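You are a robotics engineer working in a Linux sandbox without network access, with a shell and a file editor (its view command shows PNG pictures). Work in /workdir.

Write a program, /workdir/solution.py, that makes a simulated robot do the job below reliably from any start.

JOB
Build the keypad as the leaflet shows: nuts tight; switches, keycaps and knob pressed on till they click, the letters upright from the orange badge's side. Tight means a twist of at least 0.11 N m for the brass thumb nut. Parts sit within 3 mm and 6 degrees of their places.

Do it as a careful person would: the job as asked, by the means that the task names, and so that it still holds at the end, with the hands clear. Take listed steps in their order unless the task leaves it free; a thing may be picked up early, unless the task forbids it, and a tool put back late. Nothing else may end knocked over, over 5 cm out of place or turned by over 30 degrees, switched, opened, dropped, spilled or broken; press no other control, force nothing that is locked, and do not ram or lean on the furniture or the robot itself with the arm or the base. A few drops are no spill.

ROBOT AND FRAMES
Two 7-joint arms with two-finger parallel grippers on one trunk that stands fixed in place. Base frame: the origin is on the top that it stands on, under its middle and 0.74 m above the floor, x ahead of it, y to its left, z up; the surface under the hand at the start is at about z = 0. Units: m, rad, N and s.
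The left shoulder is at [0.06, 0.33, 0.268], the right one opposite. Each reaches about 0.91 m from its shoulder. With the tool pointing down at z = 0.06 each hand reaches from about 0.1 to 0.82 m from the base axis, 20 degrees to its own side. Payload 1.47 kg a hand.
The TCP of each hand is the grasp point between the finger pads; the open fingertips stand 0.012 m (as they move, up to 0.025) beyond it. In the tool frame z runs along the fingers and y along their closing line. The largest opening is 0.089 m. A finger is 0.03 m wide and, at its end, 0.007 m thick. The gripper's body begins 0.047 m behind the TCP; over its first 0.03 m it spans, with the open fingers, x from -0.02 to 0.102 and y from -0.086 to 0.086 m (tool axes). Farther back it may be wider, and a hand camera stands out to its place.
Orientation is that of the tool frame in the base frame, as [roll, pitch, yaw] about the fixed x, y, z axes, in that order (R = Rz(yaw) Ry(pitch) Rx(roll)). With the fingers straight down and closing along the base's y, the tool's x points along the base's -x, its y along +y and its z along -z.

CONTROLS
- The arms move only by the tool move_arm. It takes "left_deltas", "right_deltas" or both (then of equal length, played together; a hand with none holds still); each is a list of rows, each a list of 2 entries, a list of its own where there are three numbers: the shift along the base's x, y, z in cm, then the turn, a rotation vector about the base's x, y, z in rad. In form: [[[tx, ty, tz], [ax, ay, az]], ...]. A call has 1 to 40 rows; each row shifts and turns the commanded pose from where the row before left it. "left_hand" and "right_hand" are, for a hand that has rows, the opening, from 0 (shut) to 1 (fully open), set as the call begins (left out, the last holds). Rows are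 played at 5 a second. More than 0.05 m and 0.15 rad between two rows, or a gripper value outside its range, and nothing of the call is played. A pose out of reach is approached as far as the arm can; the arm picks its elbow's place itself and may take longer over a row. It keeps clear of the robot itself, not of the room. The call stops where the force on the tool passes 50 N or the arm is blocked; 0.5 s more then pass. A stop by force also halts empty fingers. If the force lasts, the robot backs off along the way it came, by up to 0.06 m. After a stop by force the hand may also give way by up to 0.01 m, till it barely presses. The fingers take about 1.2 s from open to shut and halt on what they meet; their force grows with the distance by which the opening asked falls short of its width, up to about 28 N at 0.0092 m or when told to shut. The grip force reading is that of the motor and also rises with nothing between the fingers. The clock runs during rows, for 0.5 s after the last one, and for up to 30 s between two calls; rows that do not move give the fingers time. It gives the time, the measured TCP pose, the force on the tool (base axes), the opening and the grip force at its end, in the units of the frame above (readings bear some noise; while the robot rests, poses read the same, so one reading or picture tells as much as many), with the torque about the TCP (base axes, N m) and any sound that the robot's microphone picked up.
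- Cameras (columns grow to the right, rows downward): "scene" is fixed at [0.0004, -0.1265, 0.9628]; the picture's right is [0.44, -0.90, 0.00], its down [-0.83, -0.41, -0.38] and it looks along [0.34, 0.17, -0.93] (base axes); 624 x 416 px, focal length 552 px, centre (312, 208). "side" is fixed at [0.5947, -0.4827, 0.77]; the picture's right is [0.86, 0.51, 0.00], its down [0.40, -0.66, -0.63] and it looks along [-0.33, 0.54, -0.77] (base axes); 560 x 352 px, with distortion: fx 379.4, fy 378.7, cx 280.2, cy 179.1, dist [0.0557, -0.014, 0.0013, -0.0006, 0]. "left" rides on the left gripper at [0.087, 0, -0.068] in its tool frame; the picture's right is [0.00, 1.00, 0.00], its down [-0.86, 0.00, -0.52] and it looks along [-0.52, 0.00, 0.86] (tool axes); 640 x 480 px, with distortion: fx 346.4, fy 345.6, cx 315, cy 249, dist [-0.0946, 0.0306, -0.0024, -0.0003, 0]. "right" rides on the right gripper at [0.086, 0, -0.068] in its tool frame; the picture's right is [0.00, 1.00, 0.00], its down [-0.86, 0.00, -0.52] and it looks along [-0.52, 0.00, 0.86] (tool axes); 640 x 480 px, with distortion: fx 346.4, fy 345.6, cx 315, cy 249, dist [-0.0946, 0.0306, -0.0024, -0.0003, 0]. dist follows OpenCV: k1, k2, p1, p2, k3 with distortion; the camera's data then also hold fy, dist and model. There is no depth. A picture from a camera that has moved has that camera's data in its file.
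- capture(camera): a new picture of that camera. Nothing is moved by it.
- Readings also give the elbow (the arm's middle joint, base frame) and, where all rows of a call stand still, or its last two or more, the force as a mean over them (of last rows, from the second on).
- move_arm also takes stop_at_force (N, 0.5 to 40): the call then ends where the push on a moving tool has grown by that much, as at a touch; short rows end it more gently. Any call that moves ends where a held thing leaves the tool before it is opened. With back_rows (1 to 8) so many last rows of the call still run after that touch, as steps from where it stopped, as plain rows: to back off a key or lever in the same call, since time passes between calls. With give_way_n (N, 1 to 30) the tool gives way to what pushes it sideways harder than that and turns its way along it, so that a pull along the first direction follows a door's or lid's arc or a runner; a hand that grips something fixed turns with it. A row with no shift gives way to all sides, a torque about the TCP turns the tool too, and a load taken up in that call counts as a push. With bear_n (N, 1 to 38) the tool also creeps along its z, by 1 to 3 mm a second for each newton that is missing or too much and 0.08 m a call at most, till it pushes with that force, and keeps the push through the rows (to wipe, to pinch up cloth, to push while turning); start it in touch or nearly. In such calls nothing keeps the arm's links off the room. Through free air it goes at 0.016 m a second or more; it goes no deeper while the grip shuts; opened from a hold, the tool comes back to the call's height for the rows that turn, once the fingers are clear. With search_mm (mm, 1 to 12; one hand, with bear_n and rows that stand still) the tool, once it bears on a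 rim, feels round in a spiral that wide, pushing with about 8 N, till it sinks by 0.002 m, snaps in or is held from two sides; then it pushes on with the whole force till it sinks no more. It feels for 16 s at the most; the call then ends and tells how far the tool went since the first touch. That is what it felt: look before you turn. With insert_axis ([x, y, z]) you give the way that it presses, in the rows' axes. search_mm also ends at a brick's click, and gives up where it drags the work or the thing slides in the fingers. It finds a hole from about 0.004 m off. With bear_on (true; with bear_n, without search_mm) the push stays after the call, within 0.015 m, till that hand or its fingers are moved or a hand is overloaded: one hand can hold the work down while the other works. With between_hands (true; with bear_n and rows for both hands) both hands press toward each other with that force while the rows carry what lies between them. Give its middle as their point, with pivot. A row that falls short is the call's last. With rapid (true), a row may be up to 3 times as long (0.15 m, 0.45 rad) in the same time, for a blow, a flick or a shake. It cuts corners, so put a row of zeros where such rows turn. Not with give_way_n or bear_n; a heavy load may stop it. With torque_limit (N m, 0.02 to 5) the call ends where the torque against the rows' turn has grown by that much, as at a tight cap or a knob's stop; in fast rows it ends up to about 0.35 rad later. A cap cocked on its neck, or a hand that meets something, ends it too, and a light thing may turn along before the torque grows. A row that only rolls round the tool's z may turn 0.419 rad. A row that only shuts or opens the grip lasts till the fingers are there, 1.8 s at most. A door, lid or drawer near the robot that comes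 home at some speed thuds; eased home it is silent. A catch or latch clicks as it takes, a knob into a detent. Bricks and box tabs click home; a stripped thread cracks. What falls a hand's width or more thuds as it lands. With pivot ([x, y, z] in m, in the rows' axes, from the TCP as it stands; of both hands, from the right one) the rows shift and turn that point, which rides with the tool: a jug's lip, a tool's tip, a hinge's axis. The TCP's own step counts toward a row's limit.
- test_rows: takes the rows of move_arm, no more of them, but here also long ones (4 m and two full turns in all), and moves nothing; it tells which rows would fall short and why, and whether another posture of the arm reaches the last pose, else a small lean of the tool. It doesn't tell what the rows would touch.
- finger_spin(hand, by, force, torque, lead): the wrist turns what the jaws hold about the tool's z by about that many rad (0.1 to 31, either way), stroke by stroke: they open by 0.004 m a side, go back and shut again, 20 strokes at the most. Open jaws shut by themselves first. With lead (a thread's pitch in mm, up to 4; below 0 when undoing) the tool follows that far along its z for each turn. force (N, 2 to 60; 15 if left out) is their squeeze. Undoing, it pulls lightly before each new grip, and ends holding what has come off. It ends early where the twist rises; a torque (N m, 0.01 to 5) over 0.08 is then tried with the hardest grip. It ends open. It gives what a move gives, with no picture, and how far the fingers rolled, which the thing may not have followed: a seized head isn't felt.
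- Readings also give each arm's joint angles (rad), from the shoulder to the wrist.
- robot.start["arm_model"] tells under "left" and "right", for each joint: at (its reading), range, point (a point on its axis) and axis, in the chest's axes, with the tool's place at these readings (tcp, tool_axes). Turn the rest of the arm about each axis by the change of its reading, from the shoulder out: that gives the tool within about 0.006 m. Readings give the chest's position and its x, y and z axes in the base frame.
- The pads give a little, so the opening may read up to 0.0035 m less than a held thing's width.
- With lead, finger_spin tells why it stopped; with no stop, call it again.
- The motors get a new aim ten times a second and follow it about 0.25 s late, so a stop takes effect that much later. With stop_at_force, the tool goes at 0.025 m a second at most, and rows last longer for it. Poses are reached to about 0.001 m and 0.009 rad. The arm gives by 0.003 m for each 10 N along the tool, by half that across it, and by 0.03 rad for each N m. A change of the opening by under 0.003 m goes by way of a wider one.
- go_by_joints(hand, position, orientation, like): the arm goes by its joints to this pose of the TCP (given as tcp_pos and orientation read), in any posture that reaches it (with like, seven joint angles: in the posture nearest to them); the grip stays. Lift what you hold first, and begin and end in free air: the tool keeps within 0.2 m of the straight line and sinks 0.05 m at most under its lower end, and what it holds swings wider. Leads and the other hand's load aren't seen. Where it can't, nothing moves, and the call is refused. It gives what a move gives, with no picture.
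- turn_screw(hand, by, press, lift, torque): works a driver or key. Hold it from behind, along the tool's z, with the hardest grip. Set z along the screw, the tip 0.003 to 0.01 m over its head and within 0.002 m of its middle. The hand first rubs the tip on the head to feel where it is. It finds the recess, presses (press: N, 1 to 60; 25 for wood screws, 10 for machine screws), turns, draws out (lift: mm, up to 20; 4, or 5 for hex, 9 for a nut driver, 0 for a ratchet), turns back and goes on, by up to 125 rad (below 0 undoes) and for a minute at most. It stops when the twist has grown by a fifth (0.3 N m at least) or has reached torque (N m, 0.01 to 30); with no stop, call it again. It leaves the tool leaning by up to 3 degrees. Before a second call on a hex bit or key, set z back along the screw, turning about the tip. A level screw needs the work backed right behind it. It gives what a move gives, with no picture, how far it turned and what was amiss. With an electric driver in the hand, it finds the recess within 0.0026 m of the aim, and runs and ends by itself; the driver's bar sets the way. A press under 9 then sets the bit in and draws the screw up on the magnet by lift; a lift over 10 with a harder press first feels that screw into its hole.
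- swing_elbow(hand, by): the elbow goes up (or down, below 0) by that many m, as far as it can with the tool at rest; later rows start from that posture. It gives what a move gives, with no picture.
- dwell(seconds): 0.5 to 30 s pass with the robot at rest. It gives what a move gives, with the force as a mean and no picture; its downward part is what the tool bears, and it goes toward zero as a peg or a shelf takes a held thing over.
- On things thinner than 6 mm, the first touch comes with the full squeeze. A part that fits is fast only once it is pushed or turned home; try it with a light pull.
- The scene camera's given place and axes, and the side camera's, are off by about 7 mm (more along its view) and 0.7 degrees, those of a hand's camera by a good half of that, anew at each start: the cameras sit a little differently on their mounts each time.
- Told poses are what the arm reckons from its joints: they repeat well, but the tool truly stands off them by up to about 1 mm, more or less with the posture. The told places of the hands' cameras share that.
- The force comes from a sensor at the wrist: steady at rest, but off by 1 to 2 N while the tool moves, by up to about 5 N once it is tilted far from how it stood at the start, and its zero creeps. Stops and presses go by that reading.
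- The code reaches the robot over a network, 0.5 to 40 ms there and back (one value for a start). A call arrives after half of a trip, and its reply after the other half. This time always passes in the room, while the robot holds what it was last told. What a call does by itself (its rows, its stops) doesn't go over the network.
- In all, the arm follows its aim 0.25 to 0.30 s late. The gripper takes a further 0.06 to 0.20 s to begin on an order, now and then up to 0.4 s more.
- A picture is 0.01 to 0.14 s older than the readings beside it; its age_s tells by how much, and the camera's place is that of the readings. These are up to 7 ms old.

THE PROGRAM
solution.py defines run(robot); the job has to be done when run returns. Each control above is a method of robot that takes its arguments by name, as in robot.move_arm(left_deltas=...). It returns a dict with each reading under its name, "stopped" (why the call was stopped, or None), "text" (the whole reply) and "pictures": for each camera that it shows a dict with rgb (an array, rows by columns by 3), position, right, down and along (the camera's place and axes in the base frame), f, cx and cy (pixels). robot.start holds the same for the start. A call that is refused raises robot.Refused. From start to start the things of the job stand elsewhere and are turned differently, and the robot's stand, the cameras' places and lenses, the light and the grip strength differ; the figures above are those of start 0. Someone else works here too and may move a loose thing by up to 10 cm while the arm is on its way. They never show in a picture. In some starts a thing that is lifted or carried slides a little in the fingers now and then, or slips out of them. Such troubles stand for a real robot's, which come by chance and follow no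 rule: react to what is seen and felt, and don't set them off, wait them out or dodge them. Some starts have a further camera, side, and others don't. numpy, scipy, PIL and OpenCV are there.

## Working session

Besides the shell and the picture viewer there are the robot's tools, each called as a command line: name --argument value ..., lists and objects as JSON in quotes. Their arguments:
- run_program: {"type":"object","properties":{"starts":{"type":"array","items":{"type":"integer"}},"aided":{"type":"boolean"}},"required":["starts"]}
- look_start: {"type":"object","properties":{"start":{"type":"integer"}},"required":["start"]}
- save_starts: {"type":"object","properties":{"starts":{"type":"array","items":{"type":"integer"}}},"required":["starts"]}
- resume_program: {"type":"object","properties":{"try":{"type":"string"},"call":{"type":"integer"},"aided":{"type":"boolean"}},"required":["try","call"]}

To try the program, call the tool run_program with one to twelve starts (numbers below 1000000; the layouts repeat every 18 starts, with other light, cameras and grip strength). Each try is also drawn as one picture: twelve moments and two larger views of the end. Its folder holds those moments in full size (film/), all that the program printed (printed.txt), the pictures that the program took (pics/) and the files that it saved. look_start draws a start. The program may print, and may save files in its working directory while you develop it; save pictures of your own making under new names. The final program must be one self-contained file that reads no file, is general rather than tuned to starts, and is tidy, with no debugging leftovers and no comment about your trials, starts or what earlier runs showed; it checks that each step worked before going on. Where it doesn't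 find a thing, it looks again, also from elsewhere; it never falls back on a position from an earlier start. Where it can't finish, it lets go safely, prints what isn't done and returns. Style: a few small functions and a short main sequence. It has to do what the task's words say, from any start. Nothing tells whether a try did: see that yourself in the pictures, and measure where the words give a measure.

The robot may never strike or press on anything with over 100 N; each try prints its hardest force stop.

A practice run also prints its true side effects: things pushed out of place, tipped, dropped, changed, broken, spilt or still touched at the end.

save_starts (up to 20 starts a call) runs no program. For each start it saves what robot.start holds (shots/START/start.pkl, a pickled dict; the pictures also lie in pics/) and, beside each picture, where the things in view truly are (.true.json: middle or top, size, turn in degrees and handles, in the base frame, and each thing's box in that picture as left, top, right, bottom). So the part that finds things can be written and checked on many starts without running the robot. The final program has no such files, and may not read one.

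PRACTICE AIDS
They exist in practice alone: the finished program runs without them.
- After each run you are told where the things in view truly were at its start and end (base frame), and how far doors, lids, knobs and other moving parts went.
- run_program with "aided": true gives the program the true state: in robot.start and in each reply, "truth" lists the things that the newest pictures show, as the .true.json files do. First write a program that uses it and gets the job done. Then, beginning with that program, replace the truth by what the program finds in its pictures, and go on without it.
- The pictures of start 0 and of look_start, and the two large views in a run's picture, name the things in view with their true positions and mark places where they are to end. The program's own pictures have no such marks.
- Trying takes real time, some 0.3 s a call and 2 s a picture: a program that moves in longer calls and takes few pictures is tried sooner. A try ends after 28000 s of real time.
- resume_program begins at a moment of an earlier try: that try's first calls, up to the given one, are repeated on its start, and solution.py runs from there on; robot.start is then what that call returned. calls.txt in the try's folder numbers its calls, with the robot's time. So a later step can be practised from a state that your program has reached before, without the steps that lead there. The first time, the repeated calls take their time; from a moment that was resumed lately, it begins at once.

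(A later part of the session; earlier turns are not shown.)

```bash
cd /workdir && cat dev/p6_grasp.py dev/p7_job.py
```

```text
# ------------------------------------------------------------------ choosing grasps

# The grasps from which a part can go straight to its seat, the best first: the width between the pads, the place
# along the part, and how far above its underside the fingertips end. And how many ways round it fits.
SPREAD = (0, -12, 12, -25, 25)
GRIPS = {
    'base': [(51.4, x, 2) for x in SPREAD],
    'foam': [(42, x, tips) for tips in (-1.5, 0.3) for x in SPREAD],
    'circuit': [(42, x, -2) for x in SPREAD] + [(12, SHAFT[0] + x, 2.2) for x in (0, -6, 6)],
    'plate': [(42, x, 0.5) for x in SPREAD],
    'nut': [(17.7, 0, 3.5)],
    'switch': [(14.5, x, 5.4) for x in (0, -3.5, 3.5)],
    **{colour: [(18.2, x, 2) for x in (0, -4, 4)] for colour in CAPS},
    'knob': [(20, 0, 5)],
}
SYMMETRY = {'nut': 12, 'switch': 4, 'knob': 12}
LEANS = np.arange(-35, 56, 5) * DEG


def spins(kind):
    return about(Z, turns(SYMMETRY.get(kind, 1)))


def upright_holds(kind):
    """The kind's listed grasps as poses of the part in the tool frame, with widths and costs."""
    width, x, tips = np.repeat(GRIPS[kind], 2, axis=0).T * MM
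    tools = pose(np.c_[x, 0 * x, tips + tip_reach(width)]) @ DOWN @ about(Z, np.arange(len(x)) * np.pi)
    return inv(tools), width, np.arange(len(x)) // 2 * 0.1


def release_height(hold, width):
    """How far above its seat a part is let go, so that the fingertips stay above what it is laid on."""
    return np.maximum(tip_reach(width) - hold[..., 2, 3] + 0.5 * MM, 0)


def seating_grasps(hands, part, seat):
    """Tool poses that take the part so that it can go to the seat, with holds, widths, spans and each hand's costs."""
    holds, widths, costs = upright_holds(part.kind)
    ways = spins(part.kind)[:, None] @ inv(holds)
    holds, widths = np.tile(holds, (len(ways), 1, 1)), np.tile(widths, len(ways))
    at_seat = along(Z, release_height(holds, widths)) @ seat @ ways.reshape(-1, 4, 4)
    costs = [np.tile(costs + hand.crowding(at_seat, widths).reshape(len(ways), -1).min(0), len(ways)) for hand in hands]
    return part.pose @ ways.reshape(-1, 4, 4), holds, widths, widths, costs


def landings(shape, holds, width):
    """For each hold and each lean of the hand: the cost of setting the part down so, and the TCP's height then."""
    ups = hand_pose([0, 0, 0], 0, LEANS)[:, 2, :3]
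    corners = apply(holds, shape.hull.corners)
    part = np.stack([(corners @ up).min(-1) for up in ups], -1)
    fingers = (np.array([(x, 0, tip_reach(width) - 3 * MM) for x in (-13.3 * MM, 13.3 * MM)]) @ ups.T).min(0) - 4 * MM
    heights = -np.minimum(part, fingers)
    tilts = np.arccos(np.clip(holds[..., :3, 2] @ ups.T, -1, 1))
    return tilts / (25 * DEG) + ((part + heights) / (5 * MM)) ** 2 + 0.3 * np.abs(LEANS), heights


def shifting_grasps(hands, part):
    """Tool poses that take the part, however it lies, so that it can be set down as upright as may be."""
    if part.kind in LONG:
        holds, widths, costs = upright_holds(part.kind)
        return part.pose @ inv(holds), holds, widths, widths, [costs] * len(hands)
    shape, width, sides = part.shape, GRIPS[part.kind][0][0] * MM, SYMMETRY.get(part.kind, 4)
    skews = np.array([0, -15, 15, -30, 30] if sides == 4 else [0]) * DEG
    side, skew, lean, shift, depth = grid(turns(sides), skews, LEANS[::2], np.array([0, -5, 5, -10, 10, -14, 14]) * MM,
                                          np.arange(-5, 6, 2.5) * MM).T
    lying = part.pose @ pose(shape.middle) @ about(Z, side)
    across = lying[:, :3, 1]
    tools = hand_pose(part.centre, np.arctan2(-across[:, 0], across[:, 1]) + skew, lean)
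    swing = np.cross(across, tools[:, :3, 1])  # how the part turns as the fingers shut on it
    tools = tools @ pose(np.c_[shift, 0 * shift, depth - tip_reach(width)])
    holds = inv(tools) @ pose(part.centre, swing) @ pose(-part.centre) @ lying @ pose(-shape.middle)
    cheek = np.vstack(list(shape.speckles(600).values()))[:, :3]
    cheek = apply(holds, cheek[cheek[:, 1] > shape.half[1] - 0.7 * MM])
    covered = np.mean((np.abs(cheek[..., 0]) < 14 * MM) & (cheek[..., 2] < tip_reach(width) - 1 * MM), 1)
    tips = apply(tools, np.array([(x, 0, tip_reach(width) - 3 * MM) for x in (-13.3 * MM, 13.3 * MM)]))[..., 2].min(1) - 3 * MM
    good = (covered > 0.12) & (norm(swing, axis=1) < 0.6) & (tips > apply(part.pose, shape.hull.corners)[:, 2].min())
    tools, holds, swing = tools[good], holds[good], norm(swing[good], axis=1)
    costs = 0.3 / covered[good] + 3 * swing + 0.3 * np.abs(lean[good]) + landings(shape, holds, width)[0].min(1)
    return tools, holds, np.full(len(tools), width), width * (1 + 0.7 * swing), [costs] * len(hands)


def resting_places(hand):
    """Tool poses that set the load down on flat and empty ground, with their costs."""
    shape, room = hand.load.shape, hand.room
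    costs, heights = landings(shape, hand.hold, hand.width)
    spots = grid(np.arange(0.17, 0.44, 0.01), np.arange(-0.33, 0.335, 0.01), [0])
    spots[:, 2] = room.ground(spots)
    leans = np.argsort(costs)[:3 if hand.load.kind in SMALL else 1]
    tools = hand_pose(np.outer(heights[leans], Z), turns(12)[:, None], LEANS[leans])
    tools[..., :2, 3] = -apply(tools @ hand.hold, shape.middle)[..., :2]
    spine = apply(tools @ hand.hold, shape.middle + np.outer(np.linspace(-1, 1, 7), X) * (shape.half[0] - 0.6 * shape.half[1]))
    spine = spots[:, None, None, None] + spine
    spare = room.leeway(spine).min(-1) - shape.half[1]
    costs = costs[leans] + np.maximum(35 * MM - spare, 0) / (15 * MM) + 5 * norm(spine[..., :2] - [0.3, 0], axis=-1).max(-1)
    good = np.nonzero((spare > 6 * MM) & (spine[..., 0].min(-1) > 0.16))
    return pose(spots[good[0]]) @ tools[good[1:]], costs[good]


# ------------------------------------------------------------------ fastening; 'gap' is the part's height over its seat

def lay_on(hand, gap):
    """Lowers a strip over the studs. Tells whether it went down."""
    hand.advance(gap() - release_height(hand.hold, hand.width), force=4, step=2 * MM)
    return gap() < release_height(hand.hold, hand.width) + 3.5 * MM


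def screw_on(hand, gap):
    """Spins a nut down its stud and tightens it with the hardest grip. Tells whether it is tight."""
    hand.advance(gap() + 1 * MM, force=4)
    if gap() > 8 * MM:
        return False
    for _ in range(4):
        hand.reply = hand.robot.finger_spin(hand=hand.side, by=25, force=15, torque=0.15, lead=0.8)
        hand.aim = hand.tool
        if hand.reply['stopped']:
            break
    if 'twist' in (hand.reply['stopped'] or ''):
        zero, twists = hand.read('ft_torque')[2], [0]
        hand.grip(0)
        while len(twists) < 8 and max(twists) < 0.16:
            hand.line(hand.aim @ about(Z, 0.1))
            twists.append(hand.read('ft_torque')[2] - zero)
        if max(twists) > 0.125:
            return True
    hand.release()
    raise Trouble('the nut did not come tight')


def press_on(hand, gap):
    """Presses a switch, a keycap or the knob on till it clicks. Tells whether it is fast."""
    hand.advance(gap() + 4 * MM, force=7)
    if not hand.clicked:
        hand.line(*[hand.aim] * 3, bear_n=12, search_mm=3)
    if not hand.clicked:
        hand.advance(8 * MM, force=16, step=0.5 * MM)
    return hand.clicked or (gap() < 2 * MM and not hand.advance(-8 * MM, force=5))


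# ------------------------------------------------------------------ the job

# The leaflet's steps: the part, its place on the base, and the height of its underside over the base's.
STEPS = ([('foam', (0, 0), 11.7), ('circuit', (0, 0), 14.7), ('plate', (0, 0), 16.3)] + [('nut', at, 21.3) for at in STUDS]
         + [('switch', at, 16.9) for at in KEYS] + [(cap, at, 29.3) for cap, at in zip(CAPS, KEYS)] + [('knob', SHAFT, 25.3)])

# Where the left hand stands to look over the table (x, y, yaw); the right hand mirrors it.
LOOKOUTS = [(0.3, 0.09, 0), (0.3, 0.3, 20 * DEG), (0.28, 0.36, np.pi), (0.23, 0.1, np.pi)]

# How far a fit may stray from what is known: of a thing that lies still, and of one that may slide in the fingers.
LYING, HELD = [2 * MM, 2 * MM, 0.15 * MM, 0.003, 0.003, 0.05], [0.15 * MM, 1 * MM, 2 * MM, 0.01, 0.02, 0.02]


def apart(shape, A, B):
    """How far two poses of a part are apart along its length, as a vector for each end."""
    ends = shape.middle + np.outer([-1, 1], X) * (shape.half[0] - shape.half[1])
    return apply(A, ends) - apply(B, ends)


class Bench:
    """The two hands at work, and what they know of the room."""

    def __init__(self, robot):
        self.room, self.random = Room(), np.random.default_rng(0)
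        self.hands = left, right = [Hand(robot, side, self.room) for side in ('left', 'right')]
        left.other, right.other = right, left
        self.surveyed, self.checked, self.setbacks = False, False, 0

    def noise(self, count):
        """Random costs that grow with the setbacks, so that what went wrong is tried in another way."""
        return self.random.random(count) * 0.3 * min(self.setbacks, 5)

    def survey(self):
        """Looks over the whole table, each time from slightly other places after a setback."""
        views = []
        for hand in sorted(self.hands, key=lambda hand: hand.parked):
            for x, y, yaw in LOOKOUTS:
                shift = (self.noise(2) - self.noise(2)) * 0.04
                turn = np.array([0, -1, 1, -2, 2]) * 15 * DEG
                hand.go(hand_pose([x + shift[0], (y + shift[1]) * hand.sign, 0.27], yaw * hand.sign + turn), np.abs(turn) + self.noise(5))
                if hand.mount is MOUNT:
                    hand.calibrate()
                views.append(hand.look())
        map_table(views, self.room)
        self.surveyed, self.checked = True, False

    def inspect(self, part):
        """Finds exactly how the part and its small neighbours lie, from two close pictures."""
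        def effort(hand):
            reach = norm((part.centre - hand.arm.points[0])[:2])
            return reach + (reach < 0.21) + 0.1 * hand.parked + self.noise(1)[0] / 2
        hand, views = min(self.hands, key=effort), []
        for _ in range(2):
            views.append(hand.look_at(part.centre, 0.2 if part.kind in LONG else 0.13, [view.eye for view in views], self.noise))
        near = [other for other in self.room.all(*SMALL) if other is not part and norm(other.centre - part.centre) < 50 * MM]
        for thing in [part, *near]:
            for view in views:
                view.explain(self.room.but(thing))
            T, share = locate(views, thing, [base for base in self.room.all('base') if base is not thing])
            if share > 0.5:
                thing.pose = T
            elif thing is part:
                self.room.mistakes.append(Thing(part.kind, part.pose))
                self.surveyed = False
                raise Trouble(f'the {part.kind} is not where it was seen')

    def follow(self, hand, part):
        """Looks whether the part still lies as it did, and gives the slight motion that corrects its pose."""
        blockers = [base for base in self.room.all('base') if base is not part]
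        slack = np.r_[np.abs(part.pose[:3, :3].T) @ LYING[:3], LYING[3:]]
        T, share = fit_edges([hand.look()], part.shape, part.pose, slack, blockers)
        if share < 0.35 or norm(apart(part.shape, T, part.pose), axis=1).max() > 3 * MM:
            raise Trouble(f'the {part.kind} no longer lies as it did')
        motion, part.pose = T @ inv(part.pose), T
        return motion

    def grasp(self, part, grasps):
        """Shuts a hand on the part with the best of the grasps. Gives that hand, or None if none can be done."""
        tools, holds, widths, spans, costs = grasps
        noise, options = self.noise(len(tools)), []
        for hand, own in zip(self.hands, costs):
            own = own + noise + 0.4 * hand.parked + 0.1 * norm(turn_between(hand.aim, tools), axis=1)
            options += [(cost, i, hand) for cost, i in hand.options(tools, spans, own, part)]
        for _, i, hand in sorted(options, key=lambda option: option[0]):
            if hand.travel(hover(tools[i])):
                self.close_on(hand, part, tools[i], holds[i], widths[i], spans[i] + PLAY)
                return hand
        return None

    def close_on(self, hand, part, T, hold, width, opening):
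        """Takes hold of the part from the hover pose, watching it all the way."""
        T = self.follow(hand, part) @ T
        hand.line(backed(T), step=6 * MM, opening=opening)
        hand.advance(20 * MM, force=4, step=4 * MM)
        if norm(hand.tool[:3, 3] - T[:3, 3]) > 2.5 * MM:
            raise Trouble(f'the fingers met something on their way to the {part.kind}')
        T = self.follow(hand, part) @ T
        hand.hold = along(X, apply(inv(hand.tool), T[:3, 3])[0]) @ along(Z, apply(inv(hand.tool), T[:3, 3])[2]) @ hold
        hand.grip(width - (3 if part.kind == 'foam' else 12) * MM)
        if not -4 * MM < hand.width - width < 2 * MM:
            hand.grip(opening)
            raise Trouble(f'the fingers did not get hold of the {part.kind}')
        hand.load = part
        self.room.things.remove(part)

    def set_down(self, hand):
        """Sets the load down where there is room."""
        tools, costs = resting_places(hand)
        T = tools[hand.approach(tools, costs + self.noise(len(tools)))]
        hand.line(backed(T))
        hand.advance(22 * MM, force=3, step=2 * MM)
        if hand.tool[2, 3] > T[2, 3] + 7 * MM:
            raise Trouble(f'the {hand.load.kind} met something on its way down')
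        hand.release()

    def shift(self, part):
        """Moves the part to a free spot, more upright; or else the neighbour that keeps the fingers from it."""
        hand = self.grasp(part, shifting_grasps(self.hands, part))
        if not hand:
            for part in sorted(set(self.room.all(*SMALL)) - {part}, key=lambda other: norm(other.centre - part.centre))[:1]:
                self.inspect(part)
                hand = self.grasp(part, shifting_grasps(self.hands, part))
        if not hand:
            raise Trouble(f'the {part.kind} cannot be taken hold of')
        hand.withdraw()
        self.set_down(hand)

    def workable(self):
        """Whether the base lies firm, and a hand can turn all round over each stud."""
        base, hold = self.room.keypad.pose, upright_holds('nut')[0][0]
        feet = apply(base, grid([-70, 70], [-20, 20], [0]) * MM)
        rounds = [base @ pose(np.r_[at, 30] * MM) @ spins('nut') @ inv(hold) for at in STUDS]
        return ((np.abs(feet[:, 2] - self.room.ground(feet)) < 3.5 * MM).all()
                and all(any(np.isfinite(hand.crowding(tools, 19 * MM)).sum() > 10 for hand in self.hands) for tools in rounds))

    def get_ready(self):
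        """Empties the hands, and makes sure of where things are and that the base lies well."""
        for hand in self.hands:
            if not hand.can_pass(hand.read('joint angles')[None], hand.tool[None])[0]:
                hand.withdraw()
            if hand.load:
                self.set_down(hand)
            if hand.width < OPEN - 5 * MM:
                hand.grip(OPEN)
        if not self.surveyed or not self.room.all('base'):
            self.survey()
        if not self.checked:
            self.inspect(self.room.keypad)
            self.checked = self.workable()
            if not self.checked:
                self.shift(self.room.keypad)
        return self.checked

    def bring(self, hand, seat):
        """Carries the load to just over its seat, by sight of both."""
        part, keypad = hand.load, self.room.keypad
        seats = along(Z, release_height(hand.hold, hand.width)) @ seat @ spins(part.kind)
        seat = seats[hand.approach(keypad.pose @ seats @ inv(hand.hold), self.noise(len(seats)))]
        views, above = [], hand.aim
        for aside in (-50 * MM, 50 * MM) if part.kind in STRIPS else (0,):
            if aside:
                hand.line(along(keypad.pose[:3, 1], aside) @ above)
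            view = hand.look()
            held, share = fit_edges([view], part.shape, hand.tool @ hand.hold, HELD, radii=(9, 6, 4, 3, 2, 2))
            view.fingers.append(Thing(part.kind, held))
            views.append(view)
        slip = inv(hand.tool @ hand.hold) @ held
        if share < 0.35 or norm(slip[:3, 3]) > 3 * MM or tilt(slip) > 4 * DEG:
            raise Trouble(f'the {part.kind} has slipped in the fingers')
        hand.hold = hand.hold @ slip
        T, share = fit_edges(views, keypad.shape, keypad.pose, LYING, radii=(9, 6, 4, 3, 2, 2))
        if share < 0.4 or norm(apart(keypad.shape, T, keypad.pose), axis=1).max() > 4 * MM:
            self.checked = False
            raise Trouble('the base no longer lies as it did')
        keypad.pose = T
        hand.line(hover(T @ seat @ inv(hand.hold)))
        hand.settle(T @ seat @ along(Z, (18 if part.kind in STRIPS else 10) * MM) @ inv(hand.hold), part.shape.half[0])

    def fasten(self, hand, seat):
        """Brings the load to its seat, makes it fast there and lets go."""
        part, keypad = hand.load, self.room.keypad

        def place():
            return (inv(keypad.pose @ seat) @ hand.tool @ hand.hold)[:3, 3]
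        method = lay_on if part.kind in STRIPS else screw_on if part.kind == 'nut' else press_on
        for attempt in range(3):
            if attempt or part.kind in STRIPS or norm(place()[:2]) > 2 * MM:
                hand.withdraw()
                self.bring(hand, seat)
            if method(hand, lambda: place()[2]):
                return hand.release()
        raise Trouble(f'the {part.kind} does not go into its place')

    def confirm(self, hand, part, seat):
        """Looks whether the part sits in its place; from then on it counts as a piece of the keypad."""
        keypad = self.room.keypad
        place = keypad.pose @ seat
        hand.grip(OPEN)
        part.pose, share = fit_edges([hand.look()], part.shape, place, [0.5 * MM, 0.5 * MM, 2 * MM, 0.02, 0.03, 0.03], [keypad])
        if share < 0.4 or norm(apart(part.shape, part.pose, place), axis=1).max() > 2 * MM:
            self.inspect(part)
            if norm(apart(part.shape, part.pose, place), axis=1).max() > 2.5 * MM:
                raise Trouble(f'the {part.kind} does not sit in its place')
        keypad.shape = keypad.shape.joined(part.shape, seat)
        self.room.things.remove(part)
        self.room.fitted.append(part.kind)

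    def work_on(self, kind, seat):
        """Fits a part of this kind, or first moves what has to be moved for that. Tells whether it is fitted."""
        keypad, parts = self.room.keypad, self.room.all(kind)
        if not parts:
            self.surveyed = False
            raise Trouble(f'no {kind} is to be seen')
        litter = [part for part in self.room.all(*SMALL) if part.kind != kind
                  and (np.abs(apply(inv(keypad.pose), part.centre)) < keypad.shape.half + 14 * MM)[:2].all()]
        part = min(litter or parts, key=lambda part: norm(part.centre - apply(keypad.pose, seat[:3, 3])) + 0.1 * self.noise(1)[0])
        self.inspect(part)
        fit = part.kind == kind and (kind in STRIPS or tilt(part.pose) < 8 * DEG)
        hand = fit and self.grasp(part, seating_grasps(self.hands, part, keypad.pose @ seat))
        if not hand:
            self.shift(part)
            return False
        self.fasten(hand, seat)
        self.confirm(hand, part, seat)
        return True

    def install(self, kind, seat):
        """Keeps at one step of the leaflet till it is done."""
        self.setbacks = 0
        for _ in range(20):
            try:
                if self.get_ready() and self.work_on(kind, seat):
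                    return
            except Trouble as trouble:
                print(f'Trying again: {trouble}.')
                self.setbacks += 1
        raise Trouble(f'the {kind} could not be fitted')

    def stand_clear(self):
        """Lets go of anything still held, on what lies under it, and parks the hands."""
        for hand in sorted(self.hands, key=lambda hand: hand.parked):
            if hand.load:
                hand.line(along(Z, -hand.aim[2, 3]) @ hand.aim, step=5 * MM, stop_at_force=3)
                hand.release()
            try:
                hand.park()
            except Trouble:
                hand.parked = True


def run(robot):
    bench = Bench(robot)
    bench.stand_clear()
    try:
        for kind, at, height in STEPS:
            bench.install(kind, pose(np.r_[at, height] * MM))
        print('The keypad is built.')
    except Trouble as trouble:
        print(f'Stopped: {trouble}. Not done:', ', '.join(step[0] for step in STEPS[len(bench.room.fitted):]))
    bench.stand_clear()
```

```bash
cd /workdir && cat dev/p4_find.py; cat dev/spy.py; cat dev/nonut.py; cat dev/s.sh dev/o.sh dev/f.sh dev/pv.py dev/load.py
```

```text
# ------------------------------------------------------------------ finding things

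# The parts of the kit and how many there are of each.
STRIPS = ['foam', 'circuit', 'plate']
LONG, SMALL = ['base', *STRIPS], ['nut', 'switch', *CAPS, 'knob']
KIT = {**dict.fromkeys(LONG + SMALL, 1), 'nut': 2, 'switch': 5}

# Each keycap's legend, its width in mm, and whether it is paler (1) or darker (-1) than the cap.
LEGENDS = {'red': ('ESC', 11.6, 1), 'green': ('GO', 8.6, 1), 'yellow': ('ON', 8.2, -1), 'blue': ('UP', 7.8, 1),
           'white': ('RUN', 11.6, -1)}


@lru_cache(None)
def lettering(kind):
    """A picture of the keycap's legend, with 4 pixels to the mm."""
    word, width, ink = LEGENDS[kind]
    page = cv2.putText(np.zeros((160, 400), np.uint8), word, (20, 120), cv2.FONT_HERSHEY_SIMPLEX, 4, 255, 16)
    x, y, w, h = cv2.boundingRect(page)
    half = round(width * 2)
    letters = cv2.resize(np.float32(page[y:y + h, x:x + w]), (2 * half, 18), interpolation=cv2.INTER_AREA)
    return ink * cv2.GaussianBlur(np.pad(letters, ((5, 5), (25 - half, 25 - half))), (0, 0), 1.2)


def read_legend(views, kind, T, trust=0.0):
    """The keycap's pose, turned so that its legend reads best, and how well it does; about 0 is middling."""
    face = (grid(15.5 - np.arange(32), np.arange(54) - 26.5, [48])[:, [1, 0, 2]] * MM / 4).reshape(32, 54, 3)
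    poses, matches = T @ about(Z, turns(4)), np.array([trust, 0, 0, 0])
    views = [view for view in views if unit(view.eye - T[:3, 3]) @ T[:3, 2] > 0.3]
    for k, turned in enumerate(poses):
        for view in views:
            patch = sample(view.rgb, view.project(apply(turned, face))).mean(2)
            matches[k] += (cv2.matchTemplate(patch, lettering(kind), cv2.TM_CCOEFF_NORMED).max() - 0.55) / len(views)
    return poses[matches.argmax()], matches.max()


def colour_score(views, shape, poses, count):
    """How well the pictures show the shape's paints where it would be at each of the poses; about 1 at best."""
    speckles, poses, total = shape.speckles(count), np.float32(poses), 0
    eyes = apply(inv(poses), np.float32([view.eye for view in views])) - np.float32(shape.middle)
    far = norm(eyes, axis=-1, keepdims=True)
    eyes *= far.reshape(-1, len(views), 1).mean(0) ** 2 / far ** 3
    for paint, rows in speckles.items():
        points = apply(poses, rows[:, :3])
        for k, view in enumerate(views):
            facing = np.maximum(eyes[..., k, :] @ rows[:, 3:].T, 0)
            total += (facing * view.evidence(paint, view.pixels(points))).sum(-1)
    return total * 4 / sum(map(len, speckles.values())) / len(views)


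def climb(views, shape, poses, stride, count):
    """Improves the poses on the colour score, by steps up to the stride along and about their axes.
    Gives those that did best, the best first, with their scores."""
    middle, poses = pose(shape.middle), poses.reshape(-1, 4, 4)
    moving = np.diag(stride)[np.flatnonzero(stride)]
    for scale in np.geomspace(1, 0.15, 9):
        steps = scale * np.vstack([np.zeros(6), moving, -moving])
        scores = colour_score(views, shape, poses[:, None] @ middle @ pose(steps[:, :3], steps[:, 3:]) @ inv(middle), count)
        up, down = np.split(scores[:, 1:] - scores[:, :1], 2, axis=1)
        step = (up - down) / (np.maximum(-2 * (up + down), np.abs(up - down)) + 1e-3) @ moving * scale
        poses = poses @ middle @ pose(step[:, :3], step[:, 3:]) @ inv(middle)
        poses = poses[np.argsort(-scores.max(1))[:max(6, int(0.7 * len(poses)))]]
    scores = colour_score(views, shape, poses, count)
    return poses[np.argsort(-scores)], np.sort(scores)[::-1]


def rough_poses(views, shape, point, count):
    """Poses of a small part near the point, an upright one first, with their colour scores."""
    centred = pose(-shape.middle)
    upright = pose(point + grid([-3, 3], [-3, 3], [0]) * MM)[:, None] @ about(Z, np.array([0, 30, 60]) * DEG)
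    tumbled = about(Z, turns(8))[:, None, None] @ about(X, np.array([35, 90, 130, 180]) * DEG)[:, None] @ about(Z, [0, 45 * DEG])
    first, scores = climb(views, shape, upright @ centred, [4 * MM] * 3 + [0, 0, 0.3], count)
    others, more = climb(views, shape, pose(apply(first[0], shape.middle)) @ tumbled @ centred, [2.5 * MM] * 3 + [0.3] * 3, count)
    return np.vstack([first[:1], others]), np.r_[scores[0], more - 0.08]


def locate(views, part, blockers=()):
    """The part's pose near where it is thought to be, however it lies, and the share of its edges that were found."""
    shape, found = part.shape, []
    if part.kind in LONG:
        guesses = part.pose @ pose(grid([-8, 8], [-4, 4], [0]) * MM)
        flat = climb(views, shape, level(guesses), [6 * MM, 5 * MM, 4 * MM, 0, 0, 0.05], 1200)[0][0]
        free = climb(views, shape, guesses, [6 * MM, 5 * MM, 4 * MM, 0.12, 0.04, 0.05], 1200)[0][0]
        guesses, over, count = np.array([flat, free, part.pose]), about(Z, np.pi), 1200
    else:
        guesses, count = rough_poses(views, shape, part.centre, 250)[0][:5], 250
        over = pose(shape.middle) @ about(X, np.pi) @ pose(-shape.middle)
    for T in [*guesses, *guesses @ over]:
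        upright = tilt(T) < 1e-4
        T, share = fit_edges(views, shape, T, [2 * MM] * 3 + [0.004 if upright else 0.2] * 2 + [0.2], blockers)
        T, match = read_legend(views, part.kind, T) if part.kind in CAPS else (T, 0)
        merit = share + 0.5 * match + 0.3 * colour_score(views, shape, T[None], count)[0]
        found.append((merit + upright * (0.02 if part.kind in LONG else 0.08), T, share))
    return max(found, key=lambda fit: fit[0])[1:]


class Plan:
    """The table from above, pieced together from pictures."""

    def __init__(self, views, room):
        self.points = TABLE + np.multiply.outer(room.ground(TABLE) + 9 * MM, Z)
        self.views, self.pixels = views, [view.pixels(np.float32(self.points)) for view in views]
        self.weights = [np.float32(unit(view.eye - self.points)[..., 2] ** 6) for view in views]
        self.explain(room.things)

    def explain(self, things):
        for view in self.views:
            view.explain(things)

    def evidence(self, paints):
        total, shown = 0, 0.03
        for view, pixels, weight in zip(self.views, self.pixels, self.weights):
            total += weight * np.max([view.evidence(paint, pixels) for paint in paints], 0)
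            shown += weight * view.unexplained.take(pixels)
        return total / shown

    def patches(self, paints, half, yaws, count):
        """Poses of the rectangles of that half size which stand out most in these paints, with their merits."""
        evidence, rim = self.evidence(paints), 8 * MM
        cells = np.arange(-int((norm(half) + rim) / CELL) - 1, int((norm(half) + rim) / CELL) + 2)
        offsets = grid(cells, cells, [0]).reshape(len(cells), len(cells), 3) * CELL
        merit, best = np.full(evidence.shape, -9.0), np.zeros(evidence.shape)
        for yaw in yaws:
            out = (np.abs(apply(about(Z, -yaw), offsets))[..., :2] - half).max(-1)
            inside, around = out < 0, (out > 2 * MM) & (out < rim)
            found = cv2.filter2D(evidence, -1, np.float32(inside / inside.sum() - 0.6 * around / around.sum()))
            merit, best = np.maximum(merit, found), np.where(found > merit, yaw, best)
        while merit.max() > 0.5 and count:
            cell, count = np.unravel_index(merit.argmax(), merit.shape), count - 1
            yield pose(self.points[cell], best[cell] * Z), merit.max()
            merit[norm(self.points - self.points[cell], axis=2) < 1.5 * half.min()] = -9

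    def heaps(self):
        """Bodies that cover the heaps of cloth."""
        for paint in ('red', 'orange', 'mustard', 'green'):
            mask = cv2.morphologyEx(np.uint8(cv2.blur(self.evidence([paint]), (5, 5)) > 0.2), cv2.MORPH_OPEN, np.ones((15, 15)))
            count, labels = cv2.connectedComponents(mask)
            for k in range(1, count):
                foot = TABLE[labels == k]
                yield Thing('cloth', pose(), Shape(Solid(paint, foot, foot + 20 * MM * Z, 0.6 * foot + 0.4 * foot.mean(0) + 70 * MM * Z)))

    def nearest(self, point):
        """The four pictures that show the point best."""
        shown = [view for view in self.views if view.shows(view.project(point), 12)] or self.views
        return sorted(shown, key=lambda view: norm(view.eye - point) - view.unexplained.take(view.pixels(point)))[:4]


def find_furniture(views, room):
    """Finds the wooden board and the leaflet behind it."""
    shape = SHAPES['board']
    for board, _ in Plan(views, room).patches(['wood'], shape.half[:2], np.arange(-102, -77, 3) * DEG, 1):
        board = climb(views, shape, board @ along(Z, -9 * MM), [4 * MM, 4 * MM, 0, 0, 0, 0.02], 3000)[0][0]
        board = fit_edges(views, Shape(shape.solids[0]), board, [3 * MM, 3 * MM, 1e-5, 1e-4, 1e-4, 0.02])[0]
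        guesses = board @ pose(grid(np.linspace(-0.16, 0.16, 9), [0.145, 0.185], [0]))
        leaflet = climb(views, SHAPES['leaflet'], guesses, [20 * MM, 20 * MM, 0, 0, 0, 0.08], 2000)[0][0]
        room.things += [Thing('board', board), Thing('leaflet', leaflet)]


def find_long_parts(plan, room, known):
    """Finds the base and the loose strips, where they stand out or where they were known to be."""
    for kind in (kind for kind in LONG if kind not in room.fitted):
        guesses = [part for part in known if part.kind == kind]
        shape = guesses[0].shape if guesses else SHAPES[kind]
        paints = [SHAPES[layer].solids[0].paint for layer in LONG if layer == kind or (kind == 'base' and layer in room.fitted)]
        guesses += [Thing(kind, T @ along(Z, -5 * MM), shape) for T, _ in plan.patches(paints, shape.half[:2], turns(72)[:36], 1)]
        fits = [(*locate(plan.nearest(part.centre), part), part) for part in guesses]
        if fits:
            T, _, part = max(fits, key=lambda fit: fit[1])
            part.pose = T
            room.things.append(part)
            plan.explain(room.things)


def find_small_parts(plan, room):
    """Finds as many of each small part as are still loose, the likeliest first."""
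    missing, suspects = {kind: KIT[kind] - room.fitted.count(kind) for kind in SMALL}, []
    for kind in filter(missing.get, SMALL):
        for T, merit in plan.patches(list(SHAPES[kind].speckles(80)), np.full(2, 8 * MM), [0.0], 14):
            poses, scores = rough_poses(plan.nearest(T[:3, 3]), SHAPES[kind], T[:3, 3], 80)
            part = Thing(kind, poses[scores.argmax()])
            doubts = sum(other.kind == kind and norm(other.centre - part.centre) < 10 * MM for other in room.mistakes)
            suspects.append((scores.max() * merit * 0.6 ** doubts, part))
    for score, part in sorted(suspects, key=lambda suspect: -suspect[0]):
        if missing[part.kind] and score > 0.15 and all(norm(part.centre - other.centre) > 10 * MM for other in room.all(*SMALL)):
            room.things.append(part)
            missing[part.kind] -= 1


def map_table(views, room):
    """Finds all that lies on the table anew."""
    known, room.things = room.all(*LONG), room.all('trunk', 'board', 'leaflet')
    if not room.all('board'):
        find_furniture(views, room)
    plan = Plan(views, room)
    find_long_parts(plan, room, known)
    room.things += plan.heaps()
    plan.explain(room.things)
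    find_small_parts(plan, room)


import os, pickle, sys, time, traceback
LIMIT = 4200
np.set_printoptions(precision=1, suppress=True, linewidth=200)
KIND={'keypad base':'base','foam strip':'foam','keypad circuit board':'circuit','switch plate':'plate','brass thumb nut':'nut','key switch':'switch','volume knob':'knob',**{c+' keycap':c for c in CAPS}}
def ps(T): return f'{T[:3,3]*1e3} yaw {np.degrees(np.arctan2(T[1,0],T[0,0])):.1f} tilt {tilt(T)/DEG:.1f}'
class Spy:
    def __init__(s, robot):
        s.r, s.start, s.Refused, s.n, s.truth, s.t0 = robot, robot.start, robot.Refused, 0, [], time.time()
        sys.stdout = open('out.txt', 'w', buffering=1); s.file = open('log.pkl', 'wb'); s.pics = 0
    def __getattr__(s, name):
        def call(**kw):
            s.n += 1
            if time.time() - s.t0 > LIMIT or os.path.exists('/workdir/stop') or os.path.exists('stop'): raise SystemError('dev stop')
            h = kw.get('hand') or kw.get('camera') or ('left' if 'left_deltas' in kw else 'right')
            brief = ' '.join(f'{k[-5:]}={round(v, 3) if isinstance(v, float) else v}' for k, v in kw.items() if k not in ('hand', 'camera', 'position', 'orientation', 'like') and 'deltas' not in k)
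            try: r = getattr(s.r, name)(**kw)
            except s.Refused as e:
                print(f'    #{s.n} {name} {h[0]} REFUSED', np.array(kw.get('position', [0]))*1e3, np.array(kw.get('like',[0])).round(2).tolist(), str(e)[:150]); raise
            if r.get('truth'): s.truth = r['truth']
            if name == 'capture': s.last_pic = r['pictures'][h]; return r
            extra = [l[:110] for l in r['text'].split('\n') if not l.startswith(('left_', 'right_', 'chest', 'time', 'stopped', 'left joints', 'right joints'))]
            T = pose(r[h + '_tcp_pos'], Rotation.from_euler('xyz', r[h + '_orientation']).as_rotvec())
            print(f'    #{s.n} {name[:2]} {h[0]} {T[:3,3]*1e3} y{np.degrees(np.arctan2(T[1,1],T[0,1]))-90:.0f} l{np.degrees(np.arcsin(T[2,0])):.0f} {brief} F{np.array(r[h+"_force"])} Tz {r[h+"_ft_torque"][2]} w {r[h+"_width"]*1e3:.1f}',
                  f'q {np.array(r[h+"_joint angles"]).round(2).tolist()} t {r["time_s"]:.0f}/{time.time()-s.t0:.0f}/{time.process_time():.0f}', (r['stopped'] or '')[:75], extra or '')
            return r
        return call
SPY = {}
def versus(kind, shape, T):
    c = apply(T, SHAPES[kind].middle); C = [t for t in SPY['r'].truth if KIND.get(t['name']) == kind]
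    if not C: return ''
    t = min(C, key=lambda t: norm(t['centre'] - c))
    dy = (np.degrees(np.arctan2(T[1, 0], T[0, 0])) - t['yaw'] + 180) % 360 - 180
    dy = 0 if kind in ('nut', 'knob') else (dy + 45) % 90 - 45 if kind == 'switch' else dy
    return f'ERR {(c - t["centre"]) * 1e3} dy {dy:.1f} true tilt {t["tilt"]}'
def kind_of(shape): return next((k for k, v in SHAPES.items() if v is shape), 'base')
_look = Hand.look
def look(self):
    v = _look(self); s = self.robot; p = dict(s.last_pic); p['rgb'] = cv2.imencode('.png', p['rgb'])[1]; s.pics += 1; v.number = s.pics - 1
    pickle.dump(dict(pic=p, cam=self.side, tool=self.tool, mount=self.mount, width=self.width, truth=s.truth, call=s.n, tag=sys._getframe(1).f_code.co_name,
                     things=[(t.kind, t.pose) for t in self.room.things], fitted=list(self.room.fitted), load=self.load and (self.load.kind, self.hold)), s.file); s.file.flush()
    return v
Hand.look = look
_fit = fit_edges
def fit_edges(views, shape, T0, *a, **k):
    T, share = _fit(views, shape, T0, *a, **k); who = sys._getframe(1).f_code.co_name
    if who in ('follow', 'bring', 'confirm'):
        d = inv(T0) @ T
        print(f'  {who} {kind_of(shape)} pic {views[-1].number} share {share:.2f} moved {d[:3,3]*1e3} {np.degrees(turn_between(np.eye(4), d))}', versus(kind_of(shape), shape, T))
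    return T, share
_locate = locate
def locate(views, part, *a):
    T, share = _locate(views, part, *a)
    if sys._getframe(1).f_code.co_name == 'inspect':
        print(f'  inspect {part.kind} pic {views[-1].number} share {share:.2f} col {colour_score(views, part.shape, T[None], 250)[0]:.2f} {ps(T)}', versus(part.kind, part.shape, T))
    return T, share
def announce(cls, name, tell):
    f = getattr(cls, name)
    def g(self, *a, **k):
        print(tell(self, *a)); return f(self, *a, **k)
    setattr(cls, name, g)
announce(Bench, 'install', lambda b, kind, seat: f'== STEP {kind} call {SPY["r"].n} t {time.time()-SPY["r"].t0:.0f}')
announce(Bench, 'shift', lambda b, part: f' SHIFT {part.kind} {ps(part.pose)}')
announce(Bench, 'close_on', lambda b, hand, part, T, hold, w, o: f' GRASP {part.kind} {hand.side} hold {hold[:3,3]*1e3} w {w*1e3:.0f}')
_map = map_table
def map_table(views, room):
    _map(views, room); print(' SURVEY', ' '.join(f'{p.kind}({p.centre[0]*1e3:.0f},{p.centre[1]*1e3:.0f})' for p in room.all(*KIT)))
def watch(f):
    def g(hand, gap):
        g0 = gap(); ok = f(hand, gap); print(f' FASTEN {f.__name__} gap {g0*1e3:.1f} -> {gap()*1e3:.1f} {ok}'); return ok
    return g
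lay_on, press_on, screw_on = watch(lay_on), watch(press_on), watch(screw_on)
_run = run
def run(robot):
    SPY['r'] = Spy(robot)
    try: _run(SPY['r'])
    except Exception: traceback.print_exc(file=sys.stdout)
    import resource; print('END calls', SPY['r'].n, 't', round(time.time() - SPY['r'].t0), 'cpu', round(time.process_time()), 'MB', resource.getrusage(0).ru_maxrss // 1024)


STEPS = [s for s in STEPS if s[0] != 'nut']
#!/bin/bash
# one-screen summary of a batch
for d in /workdir/runs/$1*; do echo "## $(basename $d) $(grep -c '^== STEP' $d/out.txt) steps; $(grep -E '^END' $d/out.txt)"; grep -E '^(== STEP|Trying|Stopped|The keypad|Traceback|[A-Za-z]*Error| SHIFT)' $d/out.txt | awk '/^== STEP/{s=$3; next} /^ SHIFT/{print s": shift "$2; next} {sub(/Trying again: /,""); print s": "$0}' | uniq -c | sed 's/^ *1 //; s/^ *\([0-9]*\) /\1x /' | cut -c1-${2:-90} | head -${3:-14} | tr '\n' '|'; echo; done
#!/bin/bash
cat $(ls -d /workdir/runs/$1 | head -1)/out.txt | sed 's/ q \[[^]]*\]//; s/; the commanded pose.*\(tool got\|measured one\)//; s/stopped in row [0-9]* ([a-z ]*): the force on the tool changed by[a-z ]*/TOUCH /' | cut -c1-${2:-400}
#!/bin/bash
sed 's/ t [0-9]*\/[0-9]*\/[0-9]*//; s/by=25 force=15 orque=0.15 lead=0.8//; s/the twist at the wrist rose to the torque asked for/TWIST/; s/fingers rolled: //; s/strokes: //; s/ Tz -*0.0[0-4]* / /; s/F\[ *-*0\.[0-9]* *-*0\.[0-9]* *-*0\.[0-9]* *\]//; s/  */ /g; s/true tilt/tt/' | cut -c1-${1:-170}
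import sys; sys.path.insert(0,'/workdir/dev')
from load import *
# usage: pv.py run:pic[:kind[:half]] ...   -> tmp/a.png
ims=[]; cache={}
for a in sys.argv[1:]:
    run,n,*rest=a.split(':'); L=cache.setdefault(run,None) or read_log('*'+run); cache[run]=L
    l=L[int(n)]; v=view_of(l); items=[(SHAPES[k],T) for k,T in l['things'] if k in KIT]
    if l['load']: items.append((SHAPES[l['load'][0]],l['tool']@l['load'][1]))
    if rest and rest[0]:
        c=min((v.project(apply(T,s.middle)) for s,T in items if s is SHAPES[rest[0]]),key=lambda c:norm(c-[320,300])); h=int(rest[1]) if len(rest)>1 else 80
        im=overlay(v,items,(c[0]-h,c[1]-h*.75,c[0]+h,c[1]+h*.75),k=max(1,round(210/h)))
    else: im=cv2.resize(overlay(v,items,k=1),(480,360),interpolation=cv2.INTER_AREA)
    ims.append(text(im,f'{a} {l["tag"]} {l["cam"]}'))
sheet(ims,min(3,len(ims)))
import sys, pickle, glob, time, json, os
for f in sorted(glob.glob('/workdir/dev/p[0-9]_*.py')): exec(compile(open(f).read(),f,'exec'))
np.set_printoptions(precision=3, suppress=True, linewidth=200)
def told_cam(p): return with_axes(p['position'],[p['right'],p['down'],p['along']])
def told_tool(r,h): return pose(r[h+'_tcp_pos'],Rotation.from_euler('xyz',r[h+'_orientation']).as_rotvec())
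def overlay(v,items,box=None,k=3,step=1.5*MM):
    """items: (shape,T)"""
    uv=np.vstack([v.edge_points(s,T)[1] for s,T in items]+[np.zeros((0,2))])
    if box is None: box=(0,0,640,480)
    elif np.isscalar(box): c=(uv.max(0)+uv.min(0))/2 if len(uv) else np.array([320,240]); box=(c[0]-box,c[1]-box,c[0]+box,c[1]+box)
    x0,y0=int(box[0]),int(box[1]); w,h=int(round(box[2]-box[0])),int(round(box[3]-box[1]))
    im=cv2.warpAffine(v.rgb[:,:,::-1].astype(np.uint8),np.array([[k,0,-k*x0+(k-1)/2],[0,k,-k*y0+(k-1)/2]],float),(k*w,k*h),flags=cv2.INTER_CUBIC)
    for u in uv: cv2.circle(im,tuple(np.round((k*(u-[x0,y0])+(k-1)/2)*16).astype(int)),12,(255,0,255),-1,cv2.LINE_AA,4)
    return im
def sheet(ims,cols,path='/workdir/tmp/a.png'):
    h=max(i.shape[0] for i in ims); w=max(i.shape[1] for i in ims)
    out=np.zeros((-(-len(ims)//cols)*h,cols*w,3),np.uint8)
    for n,i in enumerate(ims): out[n//cols*h:n//cols*h+i.shape[0],n%cols*w:n%cols*w+i.shape[1]]=i
    cv2.imwrite(path,out)
def text(im,s,y=12):
    im=np.ascontiguousarray(im); cv2.putText(im,s,(2,y),0,0.42,(0,0,0),3); cv2.putText(im,s,(2,y),0,0.42,(255,255,255),1); return im
def read_log(run):
    out=[]
    with open(glob.glob(f'/workdir/runs/{run}/log.pkl')[0],'rb') as f:
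        while True:
            try: out.append(pickle.load(f))
            except Exception: return out
def view_of(l):
    p=dict(l['pic']); p['rgb']=cv2.imdecode(p['rgb'],1); return View(p,l['tool'],l['mount'],l['width'])
def ps(T): return f'{(T[:3,3]*1e3).round(1)} {np.degrees(Rotation.from_matrix(T[:3,:3]).as_euler("xyz")).round(1)}'
def rectify(v,F,a,b,k=2.0,ticks=20,gamma=0.7):
    """plane x-y of frame F; a,b ranges in mm; a runs right, b runs up"""
    A=np.arange(a[0],a[1],1/k); B=np.arange(b[1],b[0],-1/k)
    P=np.stack([*np.meshgrid(A,B),np.zeros((len(B),len(A)))],-1)*MM
    uv=v.project(apply(F,P)).astype(np.float32)
    im=cv2.remap(np.uint8(255*(v.rgb[:,:,::-1]/255)**gamma),uv,None,cv2.INTER_CUBIC)
    if ticks:
        o=im.copy()
        for x in range(-1000,1000,ticks):
            if a[0]<=x<a[1]: cv2.line(o,(int((x-a[0])*k),0),(int((x-a[0])*k),len(B)),(255,0,255),1); cv2.putText(im,str(x),(int((x-a[0])*k)+1,10),0,0.3,(0,0,255)); cv2.putText(o,str(x),(int((x-a[0])*k)+1,10),0,0.3,(0,0,255))
            if b[0]<=x<b[1]: cv2.line(o,(0,int((b[1]-x)*k)),(len(A),int((b[1]-x)*k)),(255,0,255),1); cv2.putText(im,str(x),(1,int((b[1]-x)*k)-1),0,0.3,(0,0,255)); cv2.putText(o,str(x),(1,int((b[1]-x)*k)-1),0,0.3,(0,0,255))
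        im=cv2.addWeighted(im,0.7,o,0.3,0)
    return im
```

```bash
cd /workdir && cat tmp/x2.py; echo ------; cat tmp/x3.py; echo -----; cat tmp/truth.py; ls runs | tail -30; df -h /workdir | tail -1
```

```text
import sys; sys.path.insert(0,'/workdir/dev')
from load import *
start=pickle.load(open('/workdir/shots/0/start.pkl','rb'))
arms={s[0]:Arm(start,s) for s in('left','right')}
print(arms['l'].points*1e3, arms['l'].range.T, arms['l'].at)
rows=[]
for f in sorted(glob.glob('/workdir/runs/02[0-9]_*/out.txt')):
    q={}
    for line in open(f):
        m=re.match(r'    #(\d+) go_by_joints (\w) REFUSED \[(.*?)\] (\[.*?\])',line)
        if m:
            h=m[2]; o='l' if h=='r' else 'r'
            if o in q and h in q: rows.append((0,h,np.array(eval(m[4])),q[o],q[h],f[14:25],m[1]))
            continue
        m=re.match(r'    #(\d+) (\w\w) (\w) .* q (\[.*?\])',line)
        if m:
            h=m[3]; o='l' if h=='r' else 'r'
            if m[2]=='go' and o in q and h in q: rows.append((1,h,np.array(eval(m[4])),q[o],q[h],f[14:25],m[1]))
            q[h]=np.array(eval(m[4]))
def skel(h,q):
    T,p,a=arms[h].place(q[None]); T=T[0]; p=p[0]
    return dict(col=(p[0]*[1,1,0],p[1]),up=(p[1],p[3]),fore=(p[3],p[5]),wr=(p[5],apply(T,np.array([0,0,-.1]))),hand=(apply(T,np.array([0,0,-.1])),T[:3,3]),cam=(apply(T,np.array([0,0,-.1])),apply(T,np.array([.087,0,-.07]))))
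def sd(a,b):
    t=np.linspace(0,1,15)[:,None]; A=a[0]+t*(a[1]-a[0]); B=b[0]+t*(b[1]-b[0]); return norm(A[:,None]-B,axis=2).min()
D=[];names=None
for ok,h,g,qo,qh,f,n in rows:
    A=skel(h,g); B=skel('l' if h=='r' else 'r',qo); B['pole']=(np.array([0,0,.1]),np.array([-.15,0,.7])); B['br']=(np.array([-.1,0,.1]),np.array([.05,0,.1]))
    names=[(a,b) for a in A for b in B if a!='col']
    D.append([sd(A[a],B[b]) for a,b in names])
D=np.array(D)*1e3; ok=np.array([r[0] for r in rows],bool)
lo=D[ok].min(0)
for k,nm in enumerate(names):
    c=(D[~ok,k]<lo[k]).sum()
    if c: print(nm,'min accepted %.0f'%lo[k],'explains',c,'only',((D[~ok]<lo).sum(1)==1)[D[~ok,k]<lo[k]].sum())
un=np.flatnonzero(~ok&~(D<lo).any(1)); print(len(rows),(~ok).sum(),'unexplained',len(un))
for i in un[::max(1,len(un)//12)]:
    k=np.argsort(D[i]-lo)[:2]; print(rows[i][5:],rows[i][1],rows[i][2],[(names[j],round(D[i,j]),round(lo[j])) for j in k])
pickle.dump((rows,D,names),open('/workdir/tmp/refusals.pkl','wb'))
------
import sys; sys.path.insert(0,'/workdir/dev')
from load import *
start=pickle.load(open('/workdir/shots/0/start.pkl','rb'))
arms={s[0]:Arm(start,s) for s in('left','right')}
rows,D,names=pickle.load(open('/workdir/tmp/refusals.pkl','rb'))
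seen=set()
out=[]
for ok,h,g,qo,qh,f,n in rows:
    T,p,a=arms[h].place(g[None]); T=T[0]; p=p[0]; o='l' if h=='r' else 'r'; c=arms[o].points[0]
    r=norm((T[:3,3]-c)[:2])
    key=(ok,h,tuple((T[:3,3]*100).round()),round(g[6]*2))
    if r<0.235 and key not in seen:
        seen.add(key)
        B=hand_balls(0.089); P=apply(T,B[:,:3]); gap=(norm((P-c)[:,:2],axis=1)-B[:,3]); i=gap.argmin()
        rel=np.degrees(np.arctan2(*(apply(inv(T),c)[[1,0]])))
        out.append((round(gap[i]*1e3),ok,h,f[-2:],n,(T[:3,3]*1e3).round().tolist(),'r',round(r*1e3),'dir',round(rel),'z',round(P[i,2]*1e3),'wrist',round(norm((p[5]-c)[:2])*1e3),'o',qo[:2].tolist()))
out.sort(key=lambda o:o[0])
import collections
H=collections.Counter((o[0]//10*10,o[1]) for o in out); print(sorted(H.items()))
for o in [o for o in out if o[1]][:12]: print(*o)
for o in [o for o in out if not o[1]][-22:]: print(*o)
-----
import json,glob,sys
def truth(s):
    out={}
    for f in sorted(glob.glob(f'shots/{s}/pics/*.true.json')):
        for t in json.load(open(f))['things']:
            out[(t['name'],tuple(t['centre']))]=t
    return list(out.values())
if __name__=='__main__':
  for s in range(18):
    T=truth(s)
    print('==',s,len(T))
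    line=[]
    for t in T:
        n=t['name'].replace('keypad ','').replace('brass thumb ','').replace(' keycap','').replace('key ','')
        c=t['centre']
        line.append(f"{n}({c[0]*1000:.0f},{c[1]*1000:.0f},{c[2]*1000:.0f};{t['yaw']:.0f}"+(f";TILT{t['tilt']} {t['size']}" if t['tilt'] else '')+')')
    print(' '.join(line))
011_start4
012_start4
013_start4
014_start4
015_start4
016_start4
017_start12
018_start19
018_start20
018_start21
018_start23
018_start25
018_start26
018_start28
018_start29
018_start30
018_start33
018_start34
018_start35
019_start4
020_start36
020_start37
020_start38
020_start39
020_start41
020_start42
020_start43
020_start44
020_start46
020_start47
/dev/vda        252G  3.4G   78G   5% /
```

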